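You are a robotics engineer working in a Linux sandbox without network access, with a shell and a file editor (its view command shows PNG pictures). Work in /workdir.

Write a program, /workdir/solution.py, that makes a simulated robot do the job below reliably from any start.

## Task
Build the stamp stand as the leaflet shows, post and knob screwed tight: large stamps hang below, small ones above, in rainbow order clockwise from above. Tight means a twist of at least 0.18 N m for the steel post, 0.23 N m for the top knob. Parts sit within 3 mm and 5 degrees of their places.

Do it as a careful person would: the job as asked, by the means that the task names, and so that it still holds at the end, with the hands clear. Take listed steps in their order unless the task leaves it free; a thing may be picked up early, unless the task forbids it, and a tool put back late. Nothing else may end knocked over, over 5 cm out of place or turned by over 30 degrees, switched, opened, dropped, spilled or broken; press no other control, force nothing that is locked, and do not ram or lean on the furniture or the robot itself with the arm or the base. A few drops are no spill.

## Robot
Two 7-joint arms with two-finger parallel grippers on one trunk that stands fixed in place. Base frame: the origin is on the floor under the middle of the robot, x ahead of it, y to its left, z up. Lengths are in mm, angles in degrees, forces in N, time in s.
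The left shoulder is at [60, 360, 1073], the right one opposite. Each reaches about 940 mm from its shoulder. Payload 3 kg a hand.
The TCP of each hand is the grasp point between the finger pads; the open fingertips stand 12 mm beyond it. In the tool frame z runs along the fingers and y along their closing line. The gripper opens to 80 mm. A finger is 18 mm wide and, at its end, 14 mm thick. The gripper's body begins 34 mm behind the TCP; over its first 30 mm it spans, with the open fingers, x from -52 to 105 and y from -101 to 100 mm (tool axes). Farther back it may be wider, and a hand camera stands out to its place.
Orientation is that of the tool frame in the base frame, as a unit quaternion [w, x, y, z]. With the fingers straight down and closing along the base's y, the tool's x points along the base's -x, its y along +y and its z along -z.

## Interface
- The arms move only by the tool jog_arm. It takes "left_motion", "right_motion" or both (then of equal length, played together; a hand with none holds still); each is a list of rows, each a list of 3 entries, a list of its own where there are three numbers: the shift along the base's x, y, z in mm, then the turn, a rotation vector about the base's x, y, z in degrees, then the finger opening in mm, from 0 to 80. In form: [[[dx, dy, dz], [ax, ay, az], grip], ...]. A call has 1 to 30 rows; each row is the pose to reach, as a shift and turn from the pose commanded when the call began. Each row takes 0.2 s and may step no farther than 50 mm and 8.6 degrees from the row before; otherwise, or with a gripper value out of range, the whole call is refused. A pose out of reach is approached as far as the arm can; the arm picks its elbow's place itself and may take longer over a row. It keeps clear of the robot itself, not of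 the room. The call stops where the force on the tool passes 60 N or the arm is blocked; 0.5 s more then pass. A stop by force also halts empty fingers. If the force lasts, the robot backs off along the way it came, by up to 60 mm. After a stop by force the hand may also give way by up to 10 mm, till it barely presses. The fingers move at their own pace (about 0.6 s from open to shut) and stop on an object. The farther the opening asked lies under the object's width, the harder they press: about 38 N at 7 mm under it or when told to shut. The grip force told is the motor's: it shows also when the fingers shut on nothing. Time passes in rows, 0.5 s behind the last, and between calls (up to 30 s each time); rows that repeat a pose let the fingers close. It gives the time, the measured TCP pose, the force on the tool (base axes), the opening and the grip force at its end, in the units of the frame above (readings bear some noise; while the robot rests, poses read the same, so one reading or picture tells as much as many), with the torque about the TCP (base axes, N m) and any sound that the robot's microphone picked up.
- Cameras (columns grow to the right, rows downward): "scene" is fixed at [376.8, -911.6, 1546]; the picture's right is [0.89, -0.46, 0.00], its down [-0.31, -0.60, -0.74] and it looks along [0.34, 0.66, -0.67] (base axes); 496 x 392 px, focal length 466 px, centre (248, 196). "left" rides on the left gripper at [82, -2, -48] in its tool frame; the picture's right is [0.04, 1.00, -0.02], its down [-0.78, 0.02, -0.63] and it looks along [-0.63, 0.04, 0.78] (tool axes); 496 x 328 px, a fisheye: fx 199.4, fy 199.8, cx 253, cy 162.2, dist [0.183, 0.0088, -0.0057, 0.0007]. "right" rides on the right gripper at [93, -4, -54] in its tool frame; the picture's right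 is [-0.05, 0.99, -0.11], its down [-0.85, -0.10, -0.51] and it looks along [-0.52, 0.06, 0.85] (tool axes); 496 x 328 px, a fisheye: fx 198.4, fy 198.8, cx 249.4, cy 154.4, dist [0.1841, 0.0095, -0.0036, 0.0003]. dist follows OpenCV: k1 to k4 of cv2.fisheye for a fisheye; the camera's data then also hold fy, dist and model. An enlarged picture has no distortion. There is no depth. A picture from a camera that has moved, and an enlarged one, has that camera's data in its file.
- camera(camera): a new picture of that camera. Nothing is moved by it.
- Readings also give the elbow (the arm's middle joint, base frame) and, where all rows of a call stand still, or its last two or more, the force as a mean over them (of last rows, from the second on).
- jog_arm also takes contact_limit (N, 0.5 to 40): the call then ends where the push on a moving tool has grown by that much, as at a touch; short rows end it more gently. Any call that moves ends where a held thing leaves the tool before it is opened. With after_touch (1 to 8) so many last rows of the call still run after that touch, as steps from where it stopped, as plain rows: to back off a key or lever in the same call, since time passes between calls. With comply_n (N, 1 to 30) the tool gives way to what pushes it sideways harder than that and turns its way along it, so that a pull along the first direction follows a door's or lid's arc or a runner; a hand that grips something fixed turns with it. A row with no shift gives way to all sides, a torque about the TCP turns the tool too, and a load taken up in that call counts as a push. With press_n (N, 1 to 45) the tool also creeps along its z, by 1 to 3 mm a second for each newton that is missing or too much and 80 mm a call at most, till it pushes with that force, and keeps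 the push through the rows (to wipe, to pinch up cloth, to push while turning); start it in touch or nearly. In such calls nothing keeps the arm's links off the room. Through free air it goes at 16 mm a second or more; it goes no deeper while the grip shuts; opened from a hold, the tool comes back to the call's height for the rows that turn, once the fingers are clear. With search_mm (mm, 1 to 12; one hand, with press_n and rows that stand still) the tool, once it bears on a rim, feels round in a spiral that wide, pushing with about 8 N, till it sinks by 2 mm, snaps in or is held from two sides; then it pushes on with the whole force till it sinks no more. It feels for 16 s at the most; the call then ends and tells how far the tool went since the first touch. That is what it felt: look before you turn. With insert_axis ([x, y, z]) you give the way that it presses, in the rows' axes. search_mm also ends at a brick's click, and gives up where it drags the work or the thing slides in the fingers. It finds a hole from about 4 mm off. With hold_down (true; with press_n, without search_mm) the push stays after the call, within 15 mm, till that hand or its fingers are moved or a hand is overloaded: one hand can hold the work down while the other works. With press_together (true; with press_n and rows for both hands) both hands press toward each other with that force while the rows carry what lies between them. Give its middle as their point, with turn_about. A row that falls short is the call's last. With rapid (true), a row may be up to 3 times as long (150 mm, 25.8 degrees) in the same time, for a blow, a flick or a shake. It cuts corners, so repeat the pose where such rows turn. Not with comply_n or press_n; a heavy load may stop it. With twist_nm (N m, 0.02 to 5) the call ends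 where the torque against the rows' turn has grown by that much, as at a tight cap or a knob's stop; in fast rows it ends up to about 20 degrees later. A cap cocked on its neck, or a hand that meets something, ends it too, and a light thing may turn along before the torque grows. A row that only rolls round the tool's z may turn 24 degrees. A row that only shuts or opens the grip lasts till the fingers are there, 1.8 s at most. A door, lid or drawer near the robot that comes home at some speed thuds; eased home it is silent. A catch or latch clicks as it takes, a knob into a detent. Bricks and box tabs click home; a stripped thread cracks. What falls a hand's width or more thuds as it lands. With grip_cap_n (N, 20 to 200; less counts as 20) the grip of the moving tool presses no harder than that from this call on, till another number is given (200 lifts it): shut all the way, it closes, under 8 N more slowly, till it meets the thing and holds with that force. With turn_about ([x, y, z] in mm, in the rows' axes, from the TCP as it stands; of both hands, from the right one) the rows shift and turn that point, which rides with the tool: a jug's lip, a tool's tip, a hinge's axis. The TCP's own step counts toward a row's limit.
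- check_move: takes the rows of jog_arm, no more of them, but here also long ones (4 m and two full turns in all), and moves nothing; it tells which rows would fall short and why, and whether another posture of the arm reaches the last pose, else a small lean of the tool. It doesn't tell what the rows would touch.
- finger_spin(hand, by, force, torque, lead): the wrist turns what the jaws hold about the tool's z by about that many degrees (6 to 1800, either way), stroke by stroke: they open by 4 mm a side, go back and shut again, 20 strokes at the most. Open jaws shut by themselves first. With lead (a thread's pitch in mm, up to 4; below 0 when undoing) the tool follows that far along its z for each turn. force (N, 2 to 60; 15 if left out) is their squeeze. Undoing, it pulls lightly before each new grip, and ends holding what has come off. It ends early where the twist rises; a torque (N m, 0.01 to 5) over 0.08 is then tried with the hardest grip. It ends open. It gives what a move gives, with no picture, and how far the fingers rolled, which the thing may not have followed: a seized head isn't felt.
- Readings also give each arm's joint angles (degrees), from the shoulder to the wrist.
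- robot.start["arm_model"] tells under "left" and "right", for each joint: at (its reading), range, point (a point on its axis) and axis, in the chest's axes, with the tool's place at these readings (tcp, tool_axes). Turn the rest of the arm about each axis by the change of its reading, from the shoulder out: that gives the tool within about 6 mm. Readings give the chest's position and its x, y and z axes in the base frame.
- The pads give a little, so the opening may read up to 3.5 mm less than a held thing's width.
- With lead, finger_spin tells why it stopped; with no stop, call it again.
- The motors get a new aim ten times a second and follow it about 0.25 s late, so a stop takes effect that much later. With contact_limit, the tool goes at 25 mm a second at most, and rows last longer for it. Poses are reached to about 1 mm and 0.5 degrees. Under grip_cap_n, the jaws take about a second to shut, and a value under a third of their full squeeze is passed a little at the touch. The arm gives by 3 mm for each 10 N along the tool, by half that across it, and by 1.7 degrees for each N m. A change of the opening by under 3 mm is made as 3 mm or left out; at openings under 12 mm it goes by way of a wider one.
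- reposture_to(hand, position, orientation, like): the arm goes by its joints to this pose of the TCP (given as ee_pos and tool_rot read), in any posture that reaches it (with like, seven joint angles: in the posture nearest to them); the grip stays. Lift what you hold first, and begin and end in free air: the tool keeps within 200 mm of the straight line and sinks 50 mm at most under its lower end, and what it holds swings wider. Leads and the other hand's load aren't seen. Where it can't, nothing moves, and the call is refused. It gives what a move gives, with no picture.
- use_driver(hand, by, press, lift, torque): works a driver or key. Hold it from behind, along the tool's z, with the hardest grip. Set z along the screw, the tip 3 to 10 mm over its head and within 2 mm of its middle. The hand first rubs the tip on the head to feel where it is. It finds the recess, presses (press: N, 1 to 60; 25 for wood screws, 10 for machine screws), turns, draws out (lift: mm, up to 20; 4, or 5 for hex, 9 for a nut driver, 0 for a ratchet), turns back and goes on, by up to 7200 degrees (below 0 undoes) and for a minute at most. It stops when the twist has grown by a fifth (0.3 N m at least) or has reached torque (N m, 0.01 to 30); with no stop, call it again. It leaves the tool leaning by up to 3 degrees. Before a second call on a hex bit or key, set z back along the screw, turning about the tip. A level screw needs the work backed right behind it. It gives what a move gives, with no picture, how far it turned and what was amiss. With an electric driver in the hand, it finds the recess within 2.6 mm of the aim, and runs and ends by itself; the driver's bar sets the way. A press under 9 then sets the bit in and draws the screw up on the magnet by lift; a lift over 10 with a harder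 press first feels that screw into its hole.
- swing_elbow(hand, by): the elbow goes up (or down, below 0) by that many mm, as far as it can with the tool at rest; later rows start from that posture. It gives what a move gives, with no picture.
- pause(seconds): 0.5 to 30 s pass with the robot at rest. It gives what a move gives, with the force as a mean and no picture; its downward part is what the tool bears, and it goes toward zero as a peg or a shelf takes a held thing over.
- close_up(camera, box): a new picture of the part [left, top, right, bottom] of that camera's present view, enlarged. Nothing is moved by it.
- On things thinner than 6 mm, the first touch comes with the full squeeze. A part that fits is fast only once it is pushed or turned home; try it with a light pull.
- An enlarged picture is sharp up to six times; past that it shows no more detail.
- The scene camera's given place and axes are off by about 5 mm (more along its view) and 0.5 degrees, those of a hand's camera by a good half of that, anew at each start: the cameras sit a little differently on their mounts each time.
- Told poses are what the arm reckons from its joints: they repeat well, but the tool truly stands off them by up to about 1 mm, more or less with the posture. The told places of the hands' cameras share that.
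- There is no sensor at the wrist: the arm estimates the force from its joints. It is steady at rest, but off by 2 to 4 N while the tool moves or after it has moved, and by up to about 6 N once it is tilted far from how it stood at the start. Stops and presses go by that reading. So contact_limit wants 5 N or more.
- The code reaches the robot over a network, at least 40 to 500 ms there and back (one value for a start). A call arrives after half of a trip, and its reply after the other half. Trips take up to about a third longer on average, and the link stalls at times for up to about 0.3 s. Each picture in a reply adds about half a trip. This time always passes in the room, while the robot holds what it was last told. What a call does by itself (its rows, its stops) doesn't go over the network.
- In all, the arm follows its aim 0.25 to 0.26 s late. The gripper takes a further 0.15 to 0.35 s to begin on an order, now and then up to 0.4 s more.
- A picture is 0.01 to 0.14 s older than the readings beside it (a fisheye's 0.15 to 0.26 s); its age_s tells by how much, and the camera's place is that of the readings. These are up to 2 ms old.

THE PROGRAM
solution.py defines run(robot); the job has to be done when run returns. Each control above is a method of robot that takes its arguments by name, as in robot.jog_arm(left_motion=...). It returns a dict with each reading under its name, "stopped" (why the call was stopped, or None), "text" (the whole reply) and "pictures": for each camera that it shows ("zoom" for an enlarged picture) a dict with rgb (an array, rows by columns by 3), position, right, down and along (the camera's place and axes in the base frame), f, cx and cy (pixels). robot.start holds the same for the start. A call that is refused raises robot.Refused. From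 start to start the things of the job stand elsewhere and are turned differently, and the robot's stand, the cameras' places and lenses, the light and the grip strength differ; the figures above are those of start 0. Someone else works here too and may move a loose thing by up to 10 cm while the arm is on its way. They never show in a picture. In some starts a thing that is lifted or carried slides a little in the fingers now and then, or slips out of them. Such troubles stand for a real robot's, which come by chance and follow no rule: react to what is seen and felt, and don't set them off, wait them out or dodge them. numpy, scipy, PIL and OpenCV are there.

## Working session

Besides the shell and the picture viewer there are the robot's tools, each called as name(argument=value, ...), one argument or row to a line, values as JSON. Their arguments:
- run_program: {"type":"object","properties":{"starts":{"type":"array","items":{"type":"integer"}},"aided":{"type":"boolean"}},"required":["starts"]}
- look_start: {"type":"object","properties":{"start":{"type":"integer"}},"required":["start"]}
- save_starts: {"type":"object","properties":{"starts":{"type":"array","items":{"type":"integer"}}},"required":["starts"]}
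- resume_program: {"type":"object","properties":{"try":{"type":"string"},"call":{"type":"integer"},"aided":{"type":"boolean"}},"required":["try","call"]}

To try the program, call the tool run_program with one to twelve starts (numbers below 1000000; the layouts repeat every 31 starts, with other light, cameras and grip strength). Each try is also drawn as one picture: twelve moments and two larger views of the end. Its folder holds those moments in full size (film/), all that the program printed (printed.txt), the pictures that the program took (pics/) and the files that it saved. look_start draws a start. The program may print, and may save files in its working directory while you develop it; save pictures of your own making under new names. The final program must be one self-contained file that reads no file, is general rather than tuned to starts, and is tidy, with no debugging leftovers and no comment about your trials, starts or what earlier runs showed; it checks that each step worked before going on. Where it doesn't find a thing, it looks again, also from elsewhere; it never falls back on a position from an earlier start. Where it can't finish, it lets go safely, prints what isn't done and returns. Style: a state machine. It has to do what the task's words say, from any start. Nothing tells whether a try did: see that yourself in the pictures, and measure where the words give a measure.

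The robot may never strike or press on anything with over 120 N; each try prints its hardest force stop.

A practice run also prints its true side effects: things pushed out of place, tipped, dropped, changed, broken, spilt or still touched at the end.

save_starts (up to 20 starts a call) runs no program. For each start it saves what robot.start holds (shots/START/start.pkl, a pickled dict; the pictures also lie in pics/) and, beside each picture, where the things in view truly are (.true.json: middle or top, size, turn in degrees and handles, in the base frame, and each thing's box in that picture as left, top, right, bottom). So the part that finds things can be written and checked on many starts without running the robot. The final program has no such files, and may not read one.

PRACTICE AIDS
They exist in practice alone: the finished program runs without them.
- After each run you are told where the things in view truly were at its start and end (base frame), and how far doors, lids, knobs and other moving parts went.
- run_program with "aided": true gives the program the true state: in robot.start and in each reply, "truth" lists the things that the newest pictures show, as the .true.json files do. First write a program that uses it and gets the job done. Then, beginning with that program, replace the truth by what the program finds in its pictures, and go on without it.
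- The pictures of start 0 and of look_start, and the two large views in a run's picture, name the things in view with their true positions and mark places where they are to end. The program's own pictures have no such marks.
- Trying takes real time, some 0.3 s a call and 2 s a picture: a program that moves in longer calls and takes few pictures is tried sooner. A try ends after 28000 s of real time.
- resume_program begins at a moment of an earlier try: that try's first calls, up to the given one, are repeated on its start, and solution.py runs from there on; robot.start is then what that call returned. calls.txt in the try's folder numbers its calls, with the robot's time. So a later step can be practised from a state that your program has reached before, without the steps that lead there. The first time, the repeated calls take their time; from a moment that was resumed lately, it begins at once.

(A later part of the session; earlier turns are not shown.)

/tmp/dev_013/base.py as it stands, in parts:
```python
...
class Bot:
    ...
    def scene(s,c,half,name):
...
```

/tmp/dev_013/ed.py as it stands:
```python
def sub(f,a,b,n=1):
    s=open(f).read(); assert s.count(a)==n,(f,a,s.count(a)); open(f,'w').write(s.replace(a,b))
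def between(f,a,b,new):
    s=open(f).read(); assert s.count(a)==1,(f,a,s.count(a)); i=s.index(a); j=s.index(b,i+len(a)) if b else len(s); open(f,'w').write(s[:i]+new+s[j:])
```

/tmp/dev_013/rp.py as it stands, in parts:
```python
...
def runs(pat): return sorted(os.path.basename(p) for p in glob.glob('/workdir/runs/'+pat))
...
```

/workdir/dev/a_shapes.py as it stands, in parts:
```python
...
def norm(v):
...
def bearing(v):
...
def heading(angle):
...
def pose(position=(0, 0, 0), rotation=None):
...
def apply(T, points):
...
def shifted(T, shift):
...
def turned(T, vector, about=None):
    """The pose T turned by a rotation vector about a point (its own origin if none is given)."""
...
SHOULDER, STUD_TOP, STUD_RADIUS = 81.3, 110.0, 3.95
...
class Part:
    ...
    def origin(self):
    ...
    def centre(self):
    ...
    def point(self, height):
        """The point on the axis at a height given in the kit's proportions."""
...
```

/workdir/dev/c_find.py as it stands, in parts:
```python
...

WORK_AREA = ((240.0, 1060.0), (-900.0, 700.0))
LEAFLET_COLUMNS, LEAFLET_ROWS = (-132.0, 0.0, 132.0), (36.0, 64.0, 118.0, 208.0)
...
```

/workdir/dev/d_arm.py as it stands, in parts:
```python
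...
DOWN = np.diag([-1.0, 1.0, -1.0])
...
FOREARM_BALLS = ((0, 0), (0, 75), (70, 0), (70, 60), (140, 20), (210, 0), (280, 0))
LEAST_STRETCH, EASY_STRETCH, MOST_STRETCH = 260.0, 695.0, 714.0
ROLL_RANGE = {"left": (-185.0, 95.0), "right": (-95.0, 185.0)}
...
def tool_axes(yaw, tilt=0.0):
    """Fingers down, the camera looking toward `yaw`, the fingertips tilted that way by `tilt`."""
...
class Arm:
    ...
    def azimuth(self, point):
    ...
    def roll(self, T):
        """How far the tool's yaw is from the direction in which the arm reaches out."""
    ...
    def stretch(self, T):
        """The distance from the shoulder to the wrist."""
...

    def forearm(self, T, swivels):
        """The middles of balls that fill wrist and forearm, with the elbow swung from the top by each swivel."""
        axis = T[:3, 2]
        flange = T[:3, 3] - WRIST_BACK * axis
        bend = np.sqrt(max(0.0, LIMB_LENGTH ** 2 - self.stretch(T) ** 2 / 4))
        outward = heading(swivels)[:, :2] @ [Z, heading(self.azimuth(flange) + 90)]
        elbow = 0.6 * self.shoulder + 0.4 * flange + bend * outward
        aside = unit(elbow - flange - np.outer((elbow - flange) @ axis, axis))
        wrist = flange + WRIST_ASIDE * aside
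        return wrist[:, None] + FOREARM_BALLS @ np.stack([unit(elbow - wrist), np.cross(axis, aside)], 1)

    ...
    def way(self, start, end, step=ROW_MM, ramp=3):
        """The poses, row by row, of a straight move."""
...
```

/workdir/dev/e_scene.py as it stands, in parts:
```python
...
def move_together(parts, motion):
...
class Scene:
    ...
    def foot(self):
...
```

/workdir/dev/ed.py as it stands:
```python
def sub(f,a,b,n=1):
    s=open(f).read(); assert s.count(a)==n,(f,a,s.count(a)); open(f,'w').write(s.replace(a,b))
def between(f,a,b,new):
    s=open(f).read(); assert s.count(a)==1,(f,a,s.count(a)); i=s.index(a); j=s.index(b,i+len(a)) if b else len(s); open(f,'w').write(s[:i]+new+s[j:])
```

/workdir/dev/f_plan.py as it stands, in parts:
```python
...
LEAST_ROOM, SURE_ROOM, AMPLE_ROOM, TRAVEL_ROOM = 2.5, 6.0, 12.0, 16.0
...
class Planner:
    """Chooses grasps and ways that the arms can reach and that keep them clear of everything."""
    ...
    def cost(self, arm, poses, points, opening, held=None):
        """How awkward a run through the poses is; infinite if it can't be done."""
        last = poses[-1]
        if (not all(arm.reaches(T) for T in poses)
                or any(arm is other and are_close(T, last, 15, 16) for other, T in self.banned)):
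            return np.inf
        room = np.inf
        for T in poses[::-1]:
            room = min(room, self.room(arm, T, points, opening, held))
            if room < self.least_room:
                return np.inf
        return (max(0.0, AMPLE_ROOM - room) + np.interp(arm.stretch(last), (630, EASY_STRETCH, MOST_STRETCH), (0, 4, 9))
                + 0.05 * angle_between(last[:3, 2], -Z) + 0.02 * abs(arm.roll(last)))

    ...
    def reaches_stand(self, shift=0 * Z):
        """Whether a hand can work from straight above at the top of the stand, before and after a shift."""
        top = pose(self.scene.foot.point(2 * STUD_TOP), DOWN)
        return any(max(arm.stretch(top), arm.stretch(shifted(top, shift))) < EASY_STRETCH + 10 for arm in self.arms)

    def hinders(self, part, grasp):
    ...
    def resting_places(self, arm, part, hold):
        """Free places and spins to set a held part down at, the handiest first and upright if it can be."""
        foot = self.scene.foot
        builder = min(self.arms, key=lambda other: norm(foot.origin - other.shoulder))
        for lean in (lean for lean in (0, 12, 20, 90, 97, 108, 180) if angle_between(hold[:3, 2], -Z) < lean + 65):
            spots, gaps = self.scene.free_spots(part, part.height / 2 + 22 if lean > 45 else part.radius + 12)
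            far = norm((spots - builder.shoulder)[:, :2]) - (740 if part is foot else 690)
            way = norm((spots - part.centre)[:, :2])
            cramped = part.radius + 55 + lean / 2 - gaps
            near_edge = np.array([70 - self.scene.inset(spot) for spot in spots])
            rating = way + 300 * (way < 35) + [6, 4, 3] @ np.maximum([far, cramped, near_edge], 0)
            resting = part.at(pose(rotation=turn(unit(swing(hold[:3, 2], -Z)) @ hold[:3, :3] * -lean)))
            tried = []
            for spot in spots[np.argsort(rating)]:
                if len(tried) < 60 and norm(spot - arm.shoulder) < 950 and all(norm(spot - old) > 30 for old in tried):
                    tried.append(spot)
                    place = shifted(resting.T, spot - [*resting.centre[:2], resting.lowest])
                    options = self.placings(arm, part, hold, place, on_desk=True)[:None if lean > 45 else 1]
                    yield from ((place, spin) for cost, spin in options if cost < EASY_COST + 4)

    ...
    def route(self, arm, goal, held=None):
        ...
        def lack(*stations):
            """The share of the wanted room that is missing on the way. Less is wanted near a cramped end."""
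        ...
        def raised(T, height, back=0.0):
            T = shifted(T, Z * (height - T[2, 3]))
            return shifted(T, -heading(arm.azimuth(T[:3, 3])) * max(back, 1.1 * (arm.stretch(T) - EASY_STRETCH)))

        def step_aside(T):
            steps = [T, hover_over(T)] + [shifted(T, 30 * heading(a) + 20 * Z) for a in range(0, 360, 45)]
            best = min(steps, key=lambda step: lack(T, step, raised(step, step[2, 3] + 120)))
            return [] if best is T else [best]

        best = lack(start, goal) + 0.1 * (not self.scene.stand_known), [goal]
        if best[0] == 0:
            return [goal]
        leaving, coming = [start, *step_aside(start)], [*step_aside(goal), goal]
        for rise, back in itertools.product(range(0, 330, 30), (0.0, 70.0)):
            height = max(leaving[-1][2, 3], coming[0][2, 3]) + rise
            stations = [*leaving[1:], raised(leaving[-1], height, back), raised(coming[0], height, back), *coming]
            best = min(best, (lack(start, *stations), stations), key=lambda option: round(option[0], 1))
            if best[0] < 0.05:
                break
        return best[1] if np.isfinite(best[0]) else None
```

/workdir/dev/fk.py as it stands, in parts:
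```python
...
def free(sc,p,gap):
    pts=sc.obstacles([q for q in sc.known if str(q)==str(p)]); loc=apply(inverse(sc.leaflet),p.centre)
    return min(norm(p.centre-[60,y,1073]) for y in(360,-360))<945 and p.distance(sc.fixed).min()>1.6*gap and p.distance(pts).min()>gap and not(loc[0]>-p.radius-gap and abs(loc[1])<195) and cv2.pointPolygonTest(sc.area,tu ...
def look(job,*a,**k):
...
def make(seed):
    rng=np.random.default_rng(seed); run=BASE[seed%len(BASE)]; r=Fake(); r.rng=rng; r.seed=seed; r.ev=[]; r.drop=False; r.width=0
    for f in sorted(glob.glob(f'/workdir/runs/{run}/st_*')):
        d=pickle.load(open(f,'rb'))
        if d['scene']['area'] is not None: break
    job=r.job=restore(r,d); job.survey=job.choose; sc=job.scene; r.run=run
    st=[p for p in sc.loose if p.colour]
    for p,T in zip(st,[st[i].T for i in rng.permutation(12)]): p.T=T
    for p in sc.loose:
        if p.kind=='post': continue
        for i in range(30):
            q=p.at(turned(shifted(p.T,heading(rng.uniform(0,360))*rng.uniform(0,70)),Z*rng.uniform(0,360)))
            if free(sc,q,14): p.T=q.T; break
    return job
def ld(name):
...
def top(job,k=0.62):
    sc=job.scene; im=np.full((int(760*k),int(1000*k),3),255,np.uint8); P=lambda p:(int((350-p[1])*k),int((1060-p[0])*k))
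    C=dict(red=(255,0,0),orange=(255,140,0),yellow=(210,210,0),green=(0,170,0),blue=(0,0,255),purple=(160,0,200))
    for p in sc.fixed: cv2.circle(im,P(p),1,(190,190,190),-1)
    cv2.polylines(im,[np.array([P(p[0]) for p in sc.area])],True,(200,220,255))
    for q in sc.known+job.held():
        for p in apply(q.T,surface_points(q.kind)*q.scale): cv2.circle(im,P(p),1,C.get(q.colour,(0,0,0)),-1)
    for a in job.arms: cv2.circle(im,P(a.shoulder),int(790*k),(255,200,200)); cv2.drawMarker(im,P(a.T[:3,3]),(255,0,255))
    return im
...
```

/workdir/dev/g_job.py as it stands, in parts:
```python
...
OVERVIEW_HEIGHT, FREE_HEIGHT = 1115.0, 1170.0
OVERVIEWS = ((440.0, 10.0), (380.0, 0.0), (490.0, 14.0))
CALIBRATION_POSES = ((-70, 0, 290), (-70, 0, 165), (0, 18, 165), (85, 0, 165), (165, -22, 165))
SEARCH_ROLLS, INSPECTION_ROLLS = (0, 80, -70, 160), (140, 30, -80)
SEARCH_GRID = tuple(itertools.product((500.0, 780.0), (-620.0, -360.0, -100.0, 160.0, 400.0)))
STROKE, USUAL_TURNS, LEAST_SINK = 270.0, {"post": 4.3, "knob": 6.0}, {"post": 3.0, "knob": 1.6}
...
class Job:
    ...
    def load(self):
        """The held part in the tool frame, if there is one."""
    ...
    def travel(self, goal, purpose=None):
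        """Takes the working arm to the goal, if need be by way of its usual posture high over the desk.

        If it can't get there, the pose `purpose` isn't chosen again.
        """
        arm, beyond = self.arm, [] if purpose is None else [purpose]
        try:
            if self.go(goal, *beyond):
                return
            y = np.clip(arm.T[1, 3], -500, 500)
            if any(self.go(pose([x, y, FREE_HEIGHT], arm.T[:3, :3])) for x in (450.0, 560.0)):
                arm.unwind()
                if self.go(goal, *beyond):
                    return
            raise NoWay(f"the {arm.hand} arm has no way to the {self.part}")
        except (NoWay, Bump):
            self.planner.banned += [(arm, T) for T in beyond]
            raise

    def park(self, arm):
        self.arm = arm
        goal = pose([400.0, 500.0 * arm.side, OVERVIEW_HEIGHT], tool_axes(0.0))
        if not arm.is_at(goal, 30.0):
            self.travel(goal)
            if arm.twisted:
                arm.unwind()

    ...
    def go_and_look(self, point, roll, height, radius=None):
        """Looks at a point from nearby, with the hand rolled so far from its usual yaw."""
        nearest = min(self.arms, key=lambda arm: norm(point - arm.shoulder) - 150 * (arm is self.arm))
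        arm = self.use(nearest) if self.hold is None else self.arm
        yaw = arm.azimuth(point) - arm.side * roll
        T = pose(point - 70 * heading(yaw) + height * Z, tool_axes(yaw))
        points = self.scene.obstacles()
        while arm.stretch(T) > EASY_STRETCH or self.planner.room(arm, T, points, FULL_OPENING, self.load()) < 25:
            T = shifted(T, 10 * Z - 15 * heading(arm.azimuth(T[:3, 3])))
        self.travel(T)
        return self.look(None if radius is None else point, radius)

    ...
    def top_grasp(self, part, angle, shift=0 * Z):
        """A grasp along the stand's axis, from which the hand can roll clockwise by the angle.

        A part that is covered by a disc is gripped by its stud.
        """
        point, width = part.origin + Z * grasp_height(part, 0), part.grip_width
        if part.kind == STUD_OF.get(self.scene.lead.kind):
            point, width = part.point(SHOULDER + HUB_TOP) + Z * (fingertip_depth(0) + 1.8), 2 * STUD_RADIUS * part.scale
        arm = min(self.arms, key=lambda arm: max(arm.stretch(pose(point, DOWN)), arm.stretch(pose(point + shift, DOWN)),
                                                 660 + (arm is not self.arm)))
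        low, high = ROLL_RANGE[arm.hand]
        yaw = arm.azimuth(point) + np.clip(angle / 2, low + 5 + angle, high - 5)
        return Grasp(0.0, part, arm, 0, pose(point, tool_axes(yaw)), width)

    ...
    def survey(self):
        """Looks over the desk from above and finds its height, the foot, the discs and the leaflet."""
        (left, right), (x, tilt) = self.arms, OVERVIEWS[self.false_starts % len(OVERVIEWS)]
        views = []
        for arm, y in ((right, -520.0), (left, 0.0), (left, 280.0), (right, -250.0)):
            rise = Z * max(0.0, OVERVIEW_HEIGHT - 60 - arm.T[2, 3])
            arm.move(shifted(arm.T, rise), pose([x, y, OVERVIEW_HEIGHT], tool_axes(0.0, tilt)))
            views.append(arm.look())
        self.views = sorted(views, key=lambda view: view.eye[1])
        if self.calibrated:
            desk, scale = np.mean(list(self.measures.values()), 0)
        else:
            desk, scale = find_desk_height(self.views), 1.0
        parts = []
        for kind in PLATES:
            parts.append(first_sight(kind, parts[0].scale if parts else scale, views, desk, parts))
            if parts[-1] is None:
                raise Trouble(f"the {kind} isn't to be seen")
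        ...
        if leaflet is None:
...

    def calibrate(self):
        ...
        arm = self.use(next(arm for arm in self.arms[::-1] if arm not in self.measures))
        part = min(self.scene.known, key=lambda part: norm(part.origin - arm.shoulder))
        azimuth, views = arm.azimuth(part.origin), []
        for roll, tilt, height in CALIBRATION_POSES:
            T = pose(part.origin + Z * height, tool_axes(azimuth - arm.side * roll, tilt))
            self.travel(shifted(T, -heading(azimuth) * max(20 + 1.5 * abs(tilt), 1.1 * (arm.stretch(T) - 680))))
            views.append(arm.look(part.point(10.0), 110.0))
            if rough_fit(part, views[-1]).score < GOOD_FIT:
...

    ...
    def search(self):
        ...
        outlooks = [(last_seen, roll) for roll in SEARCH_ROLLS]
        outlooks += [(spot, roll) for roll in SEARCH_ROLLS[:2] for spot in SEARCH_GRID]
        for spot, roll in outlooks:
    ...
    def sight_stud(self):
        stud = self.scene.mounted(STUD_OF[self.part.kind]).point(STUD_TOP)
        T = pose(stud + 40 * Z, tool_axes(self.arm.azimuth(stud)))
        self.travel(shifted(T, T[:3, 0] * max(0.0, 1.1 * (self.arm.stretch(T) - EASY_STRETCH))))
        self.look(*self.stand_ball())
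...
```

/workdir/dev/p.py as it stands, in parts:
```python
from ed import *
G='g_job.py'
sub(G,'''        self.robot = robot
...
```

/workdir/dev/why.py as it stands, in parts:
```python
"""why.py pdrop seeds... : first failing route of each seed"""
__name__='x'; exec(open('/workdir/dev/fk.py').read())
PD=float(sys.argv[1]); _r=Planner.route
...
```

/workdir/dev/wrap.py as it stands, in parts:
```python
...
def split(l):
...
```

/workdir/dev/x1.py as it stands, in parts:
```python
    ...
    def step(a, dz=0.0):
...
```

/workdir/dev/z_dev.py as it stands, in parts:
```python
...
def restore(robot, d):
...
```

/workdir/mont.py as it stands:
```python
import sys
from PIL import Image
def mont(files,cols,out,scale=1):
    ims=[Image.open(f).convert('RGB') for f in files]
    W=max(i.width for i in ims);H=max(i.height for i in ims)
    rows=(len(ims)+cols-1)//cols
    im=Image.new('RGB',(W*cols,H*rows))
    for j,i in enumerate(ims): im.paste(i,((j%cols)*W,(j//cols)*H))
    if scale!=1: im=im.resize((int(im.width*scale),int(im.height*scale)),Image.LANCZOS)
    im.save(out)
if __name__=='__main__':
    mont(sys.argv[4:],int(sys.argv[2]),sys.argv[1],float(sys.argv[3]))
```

View /workdir/lay_a.png

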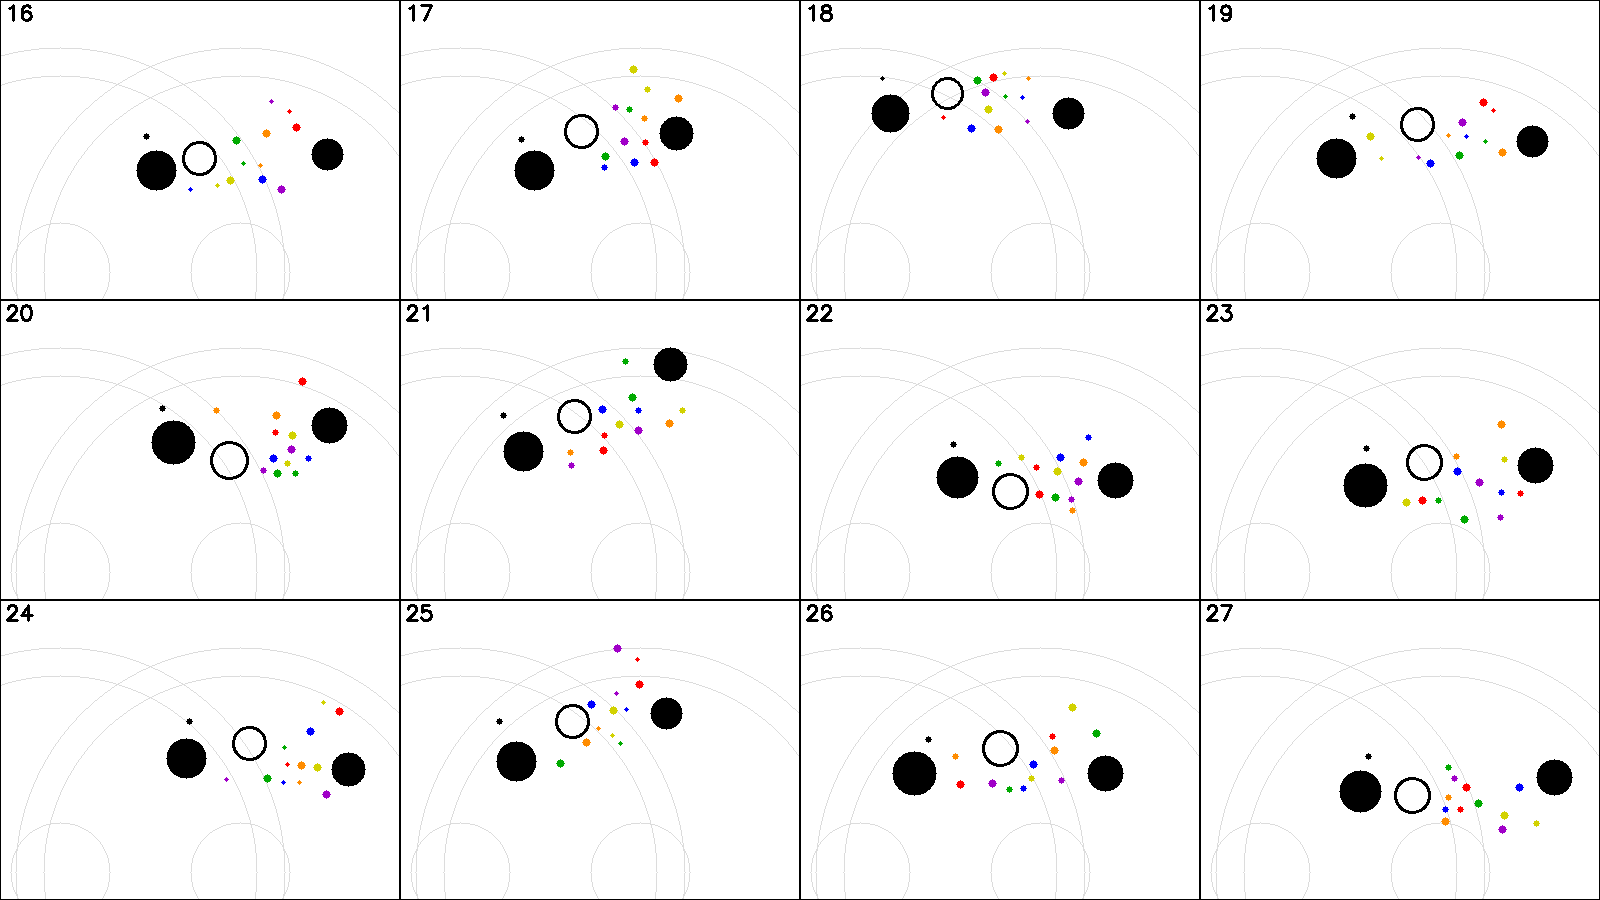

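```bash
cd /workdir && cp -r dev dev_bak_041 && cd dev && cat > /tmp/s1.py <<'E'
exec(open('/workdir/dev/rp.py').read())
P=[];seen=set()
for r in runs('03[2789]_*'):
    n=int(r.split('start')[1])%31
    if n in seen: continue
    for f in sorted(glob.glob(f'/workdir/runs/{r}/st_*')):
        d=pickle.load(open(f,'rb'))
        if d['scene']['area'] is not None: break
    else: continue
    seen.add(n); job=restore(types.SimpleNamespace(),d); sc=job.scene
    L=np.linalg.inv(sc.leaflet); p=np.array([apply(L,q.origin) for q in sc.known])
    print(n,'yaw %.0f'%bearing(sc.leaflet[:3,0]),'foot',p[0][:2].round(),'min',p.min(0)[:2].round(),'max',p.max(0)[:2].round())
E
python3 /tmp/s1.py; cd /workdir; python3 mont.py /tmp/m.png 3 1 shots/2[0234]/pics/000_scene.png shots/2[57]/pics/000_scene.png; grep -n "^STUD_TOP\|STUD_TOP" dev/a_shapes.py | head -3
```

```text
112:SHOULDER, STUD_TOP, STUD_RADIUS = 81.3, 110.0, 3.95
135:STUD = ("steel", [(STUD_RADIUS, SHOULDER), (STUD_RADIUS, 107.0), (2.3, STUD_TOP)])Traceback (most recent call last):
  File "/tmp/s1.py", line 10, in <module>
    seen.add(n); job=restore(types.SimpleNamespace(),d); sc=job.scene
                     ~~~~~~~^^^^^^^^^^^^^^^^^^^^^^^^^^^
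  File "<string>", line 12, in restore
  File "g_job", line 20, in __init__
AttributeError: 'types.SimpleNamespace' object has no attribute 'Refused'
```

View /tmp/m.png

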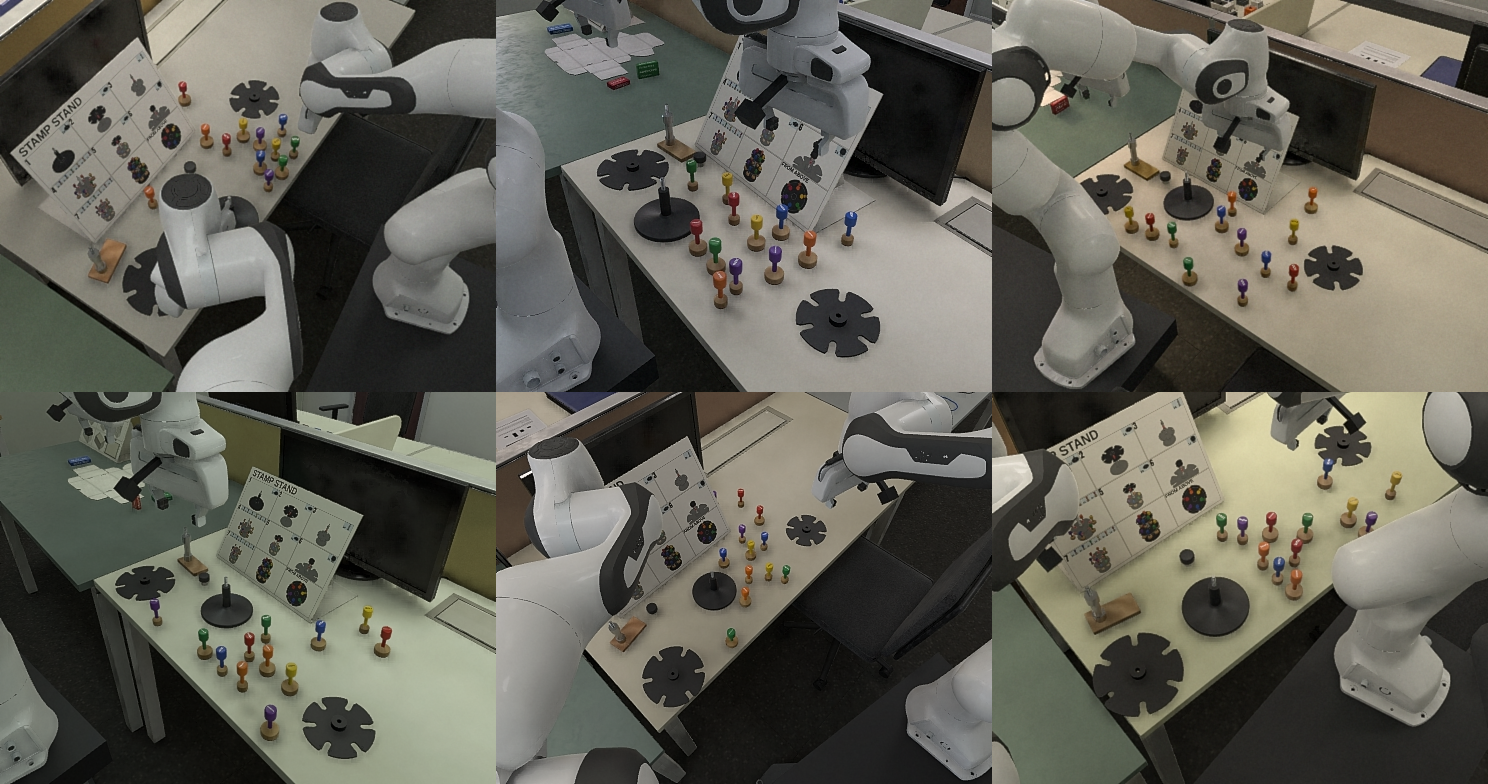

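```bash
cd /workdir/dev && sed -i 's/restore(types.SimpleNamespace(),/restore(types.SimpleNamespace(Refused=KeyError),/' rp.py /tmp/s1.py && python3 /tmp/s1.py; grep -n "def turned" -A6 a_shapes.py
```

```text
0 yaw 11 foot [-117.   22.] min [-260. -493.] max [ 76. 198.]
1 yaw 1 foot [-126.   12.] min [-307. -426.] max [ 49. 248.]
2 yaw 12 foot [-106.    4.] min [-259. -490.] max [ 61. 272.]
3 yaw 12 foot [-101.   -7.] min [-269. -473.] max [-35. 251.]
4 yaw 2 foot [-125.    1.] min [-275. -510.] max [ 46. 261.]
5 yaw 10 foot [-167.   32.] min [-250. -482.] max [ 13. 239.]
6 yaw 11 foot [-108.  -11.] min [-259. -466.] max [ 91. 302.]
7 yaw 14 foot [-102.  -88.] min [-314. -477.] max [114. 177.]
8 yaw 9 foot [-114.    7.] min [-282. -441.] max [ 53. 290.]
9 yaw 5 foot [-92.  29.] min [-230. -429.] max [105. 263.]
14 yaw 13 foot [-89.  36.] min [-274. -385.] max [132. 254.]
13 yaw -1 foot [-98.   5.] min [-260. -438.] max [ 41. 240.]
10 yaw 0 foot [-91. -10.] min [-277. -422.] max [ 58. 231.]
11 yaw 11 foot [-155.   58.] min [-302. -426.] max [ 18. 351.]
12 yaw 5 foot [-104.   -4.] min [-233. -449.] max [ 44. 269.]
15 yaw 14 foot [-131.   -8.] min [-251. -463.] max [-20. 270.]
90:def turned(T, vector, about=None):
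91-    """The pose T turned by a rotation vector about a point (its own origin if none is given)."""
92-    R = turn(vector)
93-    about = T[:3, 3] if about is None else about
94-    return pose(about + R @ (T[:3, 3] - about), R @ T[:3, :3])
95-
96-
```

```bash
cd /workdir/dev && cat > /tmp/e1.py <<'E'
from ed import *
sub('c_find.py','WORK_AREA = ((240.0, 1060.0), (-900.0, 700.0))','WORK_AREA = ((144.0, 1060.0), (-1020.0, 700.0))')
sub('d_arm.py','LEAST_STRETCH, EASY_STRETCH, MOST_STRETCH = 260.0, 695.0, 714.0','''LEAST_STRETCH, CRAMPED_STRETCH, EASY_STRETCH, MOST_STRETCH = 215.0, 270.0, 695.0, 714.0
STRAIN = {0.0: 40, LEAST_STRETCH: 9, CRAMPED_STRETCH: 3, 330.0: 0, 630.0: 0, EASY_STRETCH: 4, MOST_STRETCH: 9, 1400.0: 190}''')
sub('d_arm.py','''    def forearm(self, T, swivels):''','''    def strain(self, *poses):
        """How awkward the worst of the poses is, with the arm either cramped or stretched."""
        return np.interp([self.stretch(T) for T in poses], list(STRAIN), list(STRAIN.values())).max()

    def uncramped(self, T):
        """The pose, leaned away from the shoulder as far as it takes for the arm not to be cramped."""
        while self.stretch(T) < CRAMPED_STRETCH:
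            T = turned(T, heading(self.azimuth(T[:3, 3]) + 90), T[:3, 3] - 200 * Z)
        return T

    def detour(self, start, end):
        """The stations that keep a move from passing too near the shoulder."""
        nearest = min(self.way(start, end, step=15.0, ramp=1), key=self.stretch)
        if self.stretch(nearest) > min(self.stretch(start), self.stretch(end), CRAMPED_STRETCH - 25) - 5:
            return []
        station = self.uncramped(nearest)
        return [*self.detour(start, station), station, *self.detour(station, end)]

    def forearm(self, T, swivels):''')
sub('f_plan.py','''        return (max(0.0, AMPLE_ROOM - room) + np.interp(arm.stretch(last), (630, EASY_STRETCH, MOST_STRETCH), (0, 4, 9))
                + 0.05''','''        return (max(0.0, AMPLE_ROOM - room) + arm.strain(last)
                + 0.05''')
sub('f_plan.py','''        """Whether a hand can work from straight above at the top of the stand, before and after a shift."""
        top = pose(self.scene.foot.point(2 * STUD_TOP), DOWN)
        return any(max(arm.stretch(top), arm.stretch(shifted(top, shift))) < EASY_STRETCH + 10 for arm in self.arms)
''','''        """Whether a hand can work from straight above at both of the stand's studs, before and after a shift."""
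        tops = [pose(self.scene.foot.point(n * STUD_TOP) + k * shift, DOWN) for n in (1, 2) for k in (0, 1)]
        return any(arm.strain(*tops) < 6.6 for arm in self.arms)
''')
sub('f_plan.py','''            far = norm((spots - builder.shoulder)[:, :2]) - (740 if part is foot else 690)
''','''            out = norm((spots - builder.shoulder)[:, :2])
            unhandy = abs(out - np.clip(out, 370, 740 if part is foot else 690))
''')
sub('f_plan.py','''            cramped = part.radius''','''            crowded = part.radius''')
sub('f_plan.py','np.maximum([far, cramped, near_edge], 0)','np.maximum([unhandy, crowded, near_edge], 0)')
sub('f_plan.py','''            return shifted(T, -heading(arm.azimuth(T[:3, 3])) * max(back, 1.1 * (arm.stretch(T) - EASY_STRETCH)))
''','''            inward = -heading(arm.azimuth(T[:3, 3]))
            return arm.uncramped(shifted(T, inward * max(back, 1.1 * (arm.stretch(T) - EASY_STRETCH))))
''')
sub('f_plan.py','''            stations = [*leaving[1:], raised(leaving[-1], height, back), raised(coming[0], height, back), *coming]
''','''            up, over = raised(leaving[-1], height, back), raised(coming[0], height, back)
            stations = [*leaving[1:], up, *arm.detour(up, over), over, *coming]
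''')
sub('g_job.py','''OVERVIEWS = ((440.0, 10.0), (380.0, 0.0), (490.0, 14.0))
''','''OVERVIEWS = (((440.0, 0.0), 10.0), ((380.0, -150.0), 0.0), ((490.0, 100.0), 14.0))
OVERVIEW_RANGE, OVERVIEW_MIDDLE = ((340.0, -220.0), (500.0, 150.0)), (650.0, -90.0)
''')
sub('g_job.py','''SEARCH_GRID = tuple(itertools.product((500.0, 780.0), (-620.0, -360.0, -100.0, 160.0, 400.0)))''',
'''SEARCH_GRID = np.array([(x, y, 0.0) for x in (-265, 15) for y in (-560, -300, -40, 220, 460)])  # from the leaflet''')
sub('g_job.py','''for spot in SEARCH_GRID]''','''for spot in apply(scene.leaflet, SEARCH_GRID)]''')
sub('g_job.py','''has no way to the {self.part}")''','''has no way to the {self.part or 'kit'}")''')
sub('g_job.py','''        goal = pose([400.0, 500.0 * arm.side, OVERVIEW_HEIGHT], tool_axes(0.0))
''','''        aside = np.clip(arm.side * self.scene.leaflet[1, 3] + 460, 500, 760)
        goal = pose([400.0, arm.side * aside, OVERVIEW_HEIGHT], tool_axes(0.0))
''')
sub('g_job.py','''        T = pose(point - 70 * heading(yaw) + height * Z, tool_axes(yaw))
''','''        T = arm.uncramped(pose(point - 70 * heading(yaw) + height * Z, tool_axes(yaw)))
''')
sub('g_job.py','''            T = shifted(T, 10 * Z - 15 * heading(arm.azimuth(T[:3, 3])))
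''','''            T = arm.uncramped(shifted(T, 10 * Z - 15 * heading(arm.azimuth(T[:3, 3]))))
''')
sub('g_job.py','''        arm = min(self.arms, key=lambda arm: max(arm.stretch(pose(point, DOWN)), arm.stretch(pose(point + shift, DOWN)),
                                                 660 + (arm is not self.arm)))
''','''        poses = pose(point, DOWN), pose(point + shift, DOWN)
        arm = min(self.arms, key=lambda arm: (max(arm.strain(*poses), 2.0), arm is not self.arm))
''')
sub('g_job.py','''        (left, right), (x, tilt) = self.arms, OVERVIEWS[self.false_starts % len(OVERVIEWS)]
        views = []
''','''        (left, right), (spot, tilt) = self.arms, OVERVIEWS[self.false_starts % len(OVERVIEWS)]
        if self.scene:
            spot = np.clip(self.scene.foot.origin[:2] - OVERVIEW_MIDDLE + spot, *OVERVIEW_RANGE)
        views = []
''')
sub('g_job.py','''pose([x, y, OVERVIEW_HEIGHT], tool_axes(0.0, tilt)))''','''pose([spot[0], spot[1] + y, OVERVIEW_HEIGHT], tool_axes(0.0, tilt)))''')
sub('g_job.py','''key=lambda part: norm(part.origin - arm.shoulder))
        azimuth''','''key=lambda part: abs(norm(part.origin - arm.shoulder) - 640))
        azimuth''')
sub('g_job.py','''            self.travel(shifted(T, -heading(azimuth) * max(20 + 1.5 * abs(tilt), 1.1 * (arm.stretch(T) - 680))))
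''','''            back = max(20 + 1.5 * abs(tilt), 1.1 * (arm.stretch(T) - 680))
            self.travel(arm.uncramped(shifted(T, -heading(azimuth) * back)))
''')
sub('g_job.py','''        T = pose(stud + 40 * Z, tool_axes(self.arm.azimuth(stud)))
''','''        T = self.arm.uncramped(pose(stud + 40 * Z, tool_axes(self.arm.azimuth(stud))))
''')
E
PYTHONPATH=. python3 /tmp/e1.py && ./mk STOP_TIME=2600 && python3 - <<'E'
import re
s=open('/workdir/dev/fk.py').read()
if 'FEET' not in s:
    s=s.replace("    st=[p for p in sc.loose if p.colour]\n","""    if seed>=1000:
        FEET=[(509,-317,15),(383,-242,0),(501,-298,5),(577,-398,0),(555,-200,0),(369,-248,5),(400,-350,10),(350,-150,-5)]
        x,y,yaw=FEET[(seed//3)%len(FEET)]
        while True:
            M=shifted(turned(pose(),Z*(yaw-bearing(sc.leaflet[:3,0])),sc.foot.origin),[x-sc.foot.origin[0],y-sc.foot.origin[1],0])
            if min(norm(apply(M,p.origin)[:2]-[60,-360]) for p in sc.known)>200 and min(apply(M,p.origin)[0] for p in sc.known)>215: break
            x+=10
        move_together(sc.known,M); sc.fixed=apply(M,sc.fixed); sc.leaflet=M@sc.leaflet
        sc.area=np.float32(apply(M,np.c_[sc.area[:,0],np.zeros(len(sc.area))])[:,None,:2]); r.run+=f' ({x},{y})'
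    st=[p for p in sc.loose if p.colour]
""")
    s=s.replace("return min(norm(p.centre-[60,y,1073]) for y in(360,-360))<945 and","return p.centre[0]>215 and norm(p.centre[:2]-[60,-360])>200 and min(norm(p.centre-[60,y,1073]) for y in(360,-360))<945 and")
    s=s.replace("(int(760*k),int(1000*k),3)","(int(1000*k),int(1300*k),3)")
    open('/workdir/dev/fk.py','w').write(s)
E
time ./fks 1000 24 0.03; cat /tmp/a.txt /tmp/b.txt | cut -c1-200
```

```text
1001 12 (389,-248) ok 27s turn x2, DROP Sred, !right hand lost its hold, relay Sred x2, !right arm has no way to small red stamp x3
1002 3 (410,-350) ok 28s turn x3, DROP Spurple, !right hand lost its hold x2, DROP Sorange, relay Sorange x2, !right arm has no way to small orange stamp
1006 4 (410,-150) ok 27s DROP Lblue, !right hand lost its hold, relay Sgreen, relay Sblue, relay Lblue, turn x2, repost, !left arm has no way to large blue stamp
1008 7 (509,-317) ok 24s turn, DROP Sblue, !left hand lost its hold, relay Sblue
1010 14 (509,-317) ok 25s DROP Lorange, !right hand lost its hold, turn
1011 2 (413,-242) ok 22s relay Sorange, DROP Lblue, !right hand lost its hold, turn x2, relay Lblue
1017 4 (577,-398) ok 17s DROP Sblue, !right hand lost its hold, relay Sblue
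ok: 24 of 24
1000 2 (419,-248) ok 23s turn x2
1001 12 (389,-248) ok 27s turn x2, DROP Sred, !right hand lost its hold, relay Sred x2, !right arm has no way to small red stamp x3
1002 3 (410,-350) ok 28s turn x3, DROP Spurple, !right hand lost its hold x2, DROP Sorange, relay Sorange x2, !right arm has no way to small orange stamp
1003 0 (410,-350) ok 24s turn, relay Sorange
1004 1 (430,-350) ok 21s turn x2
1005 10 (440,-150) ok 24s turn
1006 4 (410,-150) ok 27s DROP Lblue, !right hand lost its hold, relay Sgreen, relay Sblue, relay Lblue, turn x2, repost, !left arm has no way to large blue stamp
1007 5 (360,-150) ok 27s relay Sblue, repost, turn x2
1008 7 (509,-317) ok 24s turn, DROP Sblue, !left hand lost its hold, relay Sblue
1009 8 (509,-317) ok 21s relay knob, turn
1010 14 (509,-317) ok 25s DROP Lorange, !right hand lost its hold, turn
1011 2 (413,-242) ok 22s relay Sorange, DROP Lblue, !right hand lost its hold, turn x2, relay Lblue
1012 12 (393,-242) ok 22s turn
1013 3 (403,-242) ok 22s turn
1014 0 (501,-298) ok 20s 
1015 1 (501,-298) ok 23s relay knob, turn
1016 10 (501,-298) ok 27s turn x2
1017 4 (577,-398) ok 17s DROP Sblue, !right hand lost its hold, relay Sblue
1018 5 (577,-398) ok 18s relay knob, repost
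1019 7 (577,-398) ok 21s relay knob, turn
1020 8 (555,-200) ok 21s 
1021 14 (555,-200) ok 23s turn
1022 2 (555,-200) ok 21s turn
1023 12 (389,-248) ok 19s 
real	4m54.503s
user	9m4.773s
sys	0m0.449s
```

```bash
cd /workdir/dev && ls /tmp/fk_100[126]_*; cat > /tmp/s2.py <<'E'
import sys
__name__='x'
exec(open('/workdir/dev/fk.py').read())
for nm in ('1001_2','1002_2','1006_2'):
    job=ld(nm); job.planner.banned=[]
    old=Planner.route
    def spy(pl,arm,goal,held=None):
        r=old(pl,arm,goal,held)
        d=lambda T:(T[:3,3].round(),'str %.0f'%arm.stretch(T),'roll %.0f'%arm.roll(T),T[:3,2].round(2))
        print('  route',arm.hand,d(arm.T),'->',d(goal),held is not None,None if r is None else len(r))
        return r
    Planner.route=spy
    print(nm,job.part,job.hold is not None)
    st=job.choose
    try:
        for i in range(3): print(st.__name__); st=st()
    except Trouble as e: print(e)
    Planner.route=old
E
python3 /tmp/s2.py
```

```text
/tmp/fk_1001_1.pkl
/tmp/fk_1001_2.pkl
/tmp/fk_1002_1.pkl
/tmp/fk_1002_2.pkl
/tmp/fk_1006_1.pkl
/tmp/fk_1006_2.pkl
1001_2 small red stamp True
new
new
new
  route right (array([ 369., -488.,  814.]), 'str 222', 'roll 178', array([ 0.68, -0.3 , -0.67])) -> (array([ 458., -321.,  992.]), 'str 437', 'roll 128', array([-0.46,  0.49, -0.74])) True None
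  route right (array([ 369., -488.,  814.]), 'str 222', 'roll 178', array([ 0.68, -0.3 , -0.67])) -> (array([ 450., -488., 1170.]), 'str 262', 'roll 174', array([ 0.68, -0.3 , -0.67])) True None
  route right (array([ 369., -488.,  814.]), 'str 222', 'roll 178', array([ 0.68, -0.3 , -0.67])) -> (array([ 560., -488., 1170.]), 'str 350', 'roll 170', array([ 0.68, -0.3 , -0.67])) True None
the right arm has no way to the small red stamp
1002_2 small orange stamp True
new
new
new
  route right (array([ 327., -558.,  810.]), 'str 224', 'roll 181', array([ 0.6 , -0.44, -0.67])) -> (array([ 395., -249., 1013.]), 'str 308', 'roll -88', array([ 0.23, -0.63, -0.74])) True None
  route right (array([ 327., -558.,  810.]), 'str 224', 'roll 181', array([ 0.6 , -0.44, -0.67])) -> (array([ 450., -500., 1170.]), 'str 271', 'roll 164', array([ 0.6 , -0.44, -0.67])) True None
  route right (array([ 327., -558.,  810.]), 'str 224', 'roll 181', array([ 0.6 , -0.44, -0.67])) -> (array([ 560., -500., 1170.]), 'str 360', 'roll 160', array([ 0.6 , -0.44, -0.67])) True None
the right arm has no way to the small orange stamp
1006_2 large blue stamp False
new
new
  route left (array([ 450.,  500., 1170.]), 'str 446', 'roll -20', array([ 0.,  0., -1.])) -> (array([283.,  64., 811.]), 'str 234', 'roll -141', array([ 0.66, -0.16, -0.73])) False None
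  route left (array([ 450.,  500., 1170.]), 'str 446', 'roll -20', array([ 0.,  0., -1.])) -> (array([ 450.,  500., 1170.]), 'str 446', 'roll -20', array([ 0.,  0., -1.])) False 1
  route left (array([ 450.,  500., 1170.]), 'str 446', 'roll -20', array([ 0.,  0., -1.])) -> (array([283.,  64., 811.]), 'str 234', 'roll -141', array([ 0.66, -0.16, -0.73])) False None
the left arm has no way to the large blue stamp
```

```bash
cd /workdir/dev && cat > /tmp/e2.py <<'E'
from ed import *
s=open('d_arm.py').read(); a=s.index('    def detour('); b=s.index('    def forearm(')
s=s[:a]+'''    def with_detours(self, *stations):
        """The stations, with more of them where a move would pass too near the shoulder."""
        stations, k = list(stations), 1
        while k < min(len(stations), 12):
            start, end = stations[k - 1:k + 1]
            nearest = min(self.way(start, end, step=15.0, ramp=1), key=self.stretch)
            if self.stretch(nearest) + 5 < min(self.stretch(start), self.stretch(end), CRAMPED_STRETCH - 25):
                stations.insert(k, self.uncramped(nearest))
            else:
                k += 1
        return stations

'''+s[b:]
open('d_arm.py','w').write(s)
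sub('f_plan.py','''            up, over = raised(leaving[-1], height, back), raised(coming[0], height, back)
            stations = [*leaving[1:], up, *arm.detour(up, over), over, *coming]
            best = min(best, (lack(start, *stations), stations), key''','''            up, over = raised(leaving[-1], height, back), raised(coming[0], height, back)
            stations = arm.with_detours(*leaving, up, over, *coming)
            best = min(best, (lack(*stations), stations[1:]), key''')
sub('f_plan.py','lack(T, step, raised(step, step[2, 3] + 120)))','lack(*arm.with_detours(T, step, raised(step, step[2, 3] + 120))))')
E
PYTHONPATH=. python3 /tmp/e2.py && python3 /tmp/s2.py
```

```text
1001_2 small red stamp True
new
new
new
  route right (array([ 369., -488.,  814.]), 'str 222', 'roll 178', array([ 0.68, -0.3 , -0.67])) -> (array([ 458., -321.,  992.]), 'str 437', 'roll 128', array([-0.46,  0.49, -0.74])) True 5
1002_2 small orange stamp True
new
new
new
  route right (array([ 327., -558.,  810.]), 'str 224', 'roll 181', array([ 0.6 , -0.44, -0.67])) -> (array([ 395., -249., 1013.]), 'str 308', 'roll -88', array([ 0.23, -0.63, -0.74])) True 7
1006_2 large blue stamp False
new
new
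  route left (array([ 450.,  500., 1170.]), 'str 446', 'roll -20', array([ 0.,  0., -1.])) -> (array([283.,  64., 811.]), 'str 234', 'roll -141', array([ 0.66, -0.16, -0.73])) False 4
new
```

```bash
cd /workdir/dev && ./mk STOP_TIME=2600
```

```text
(no output)
```

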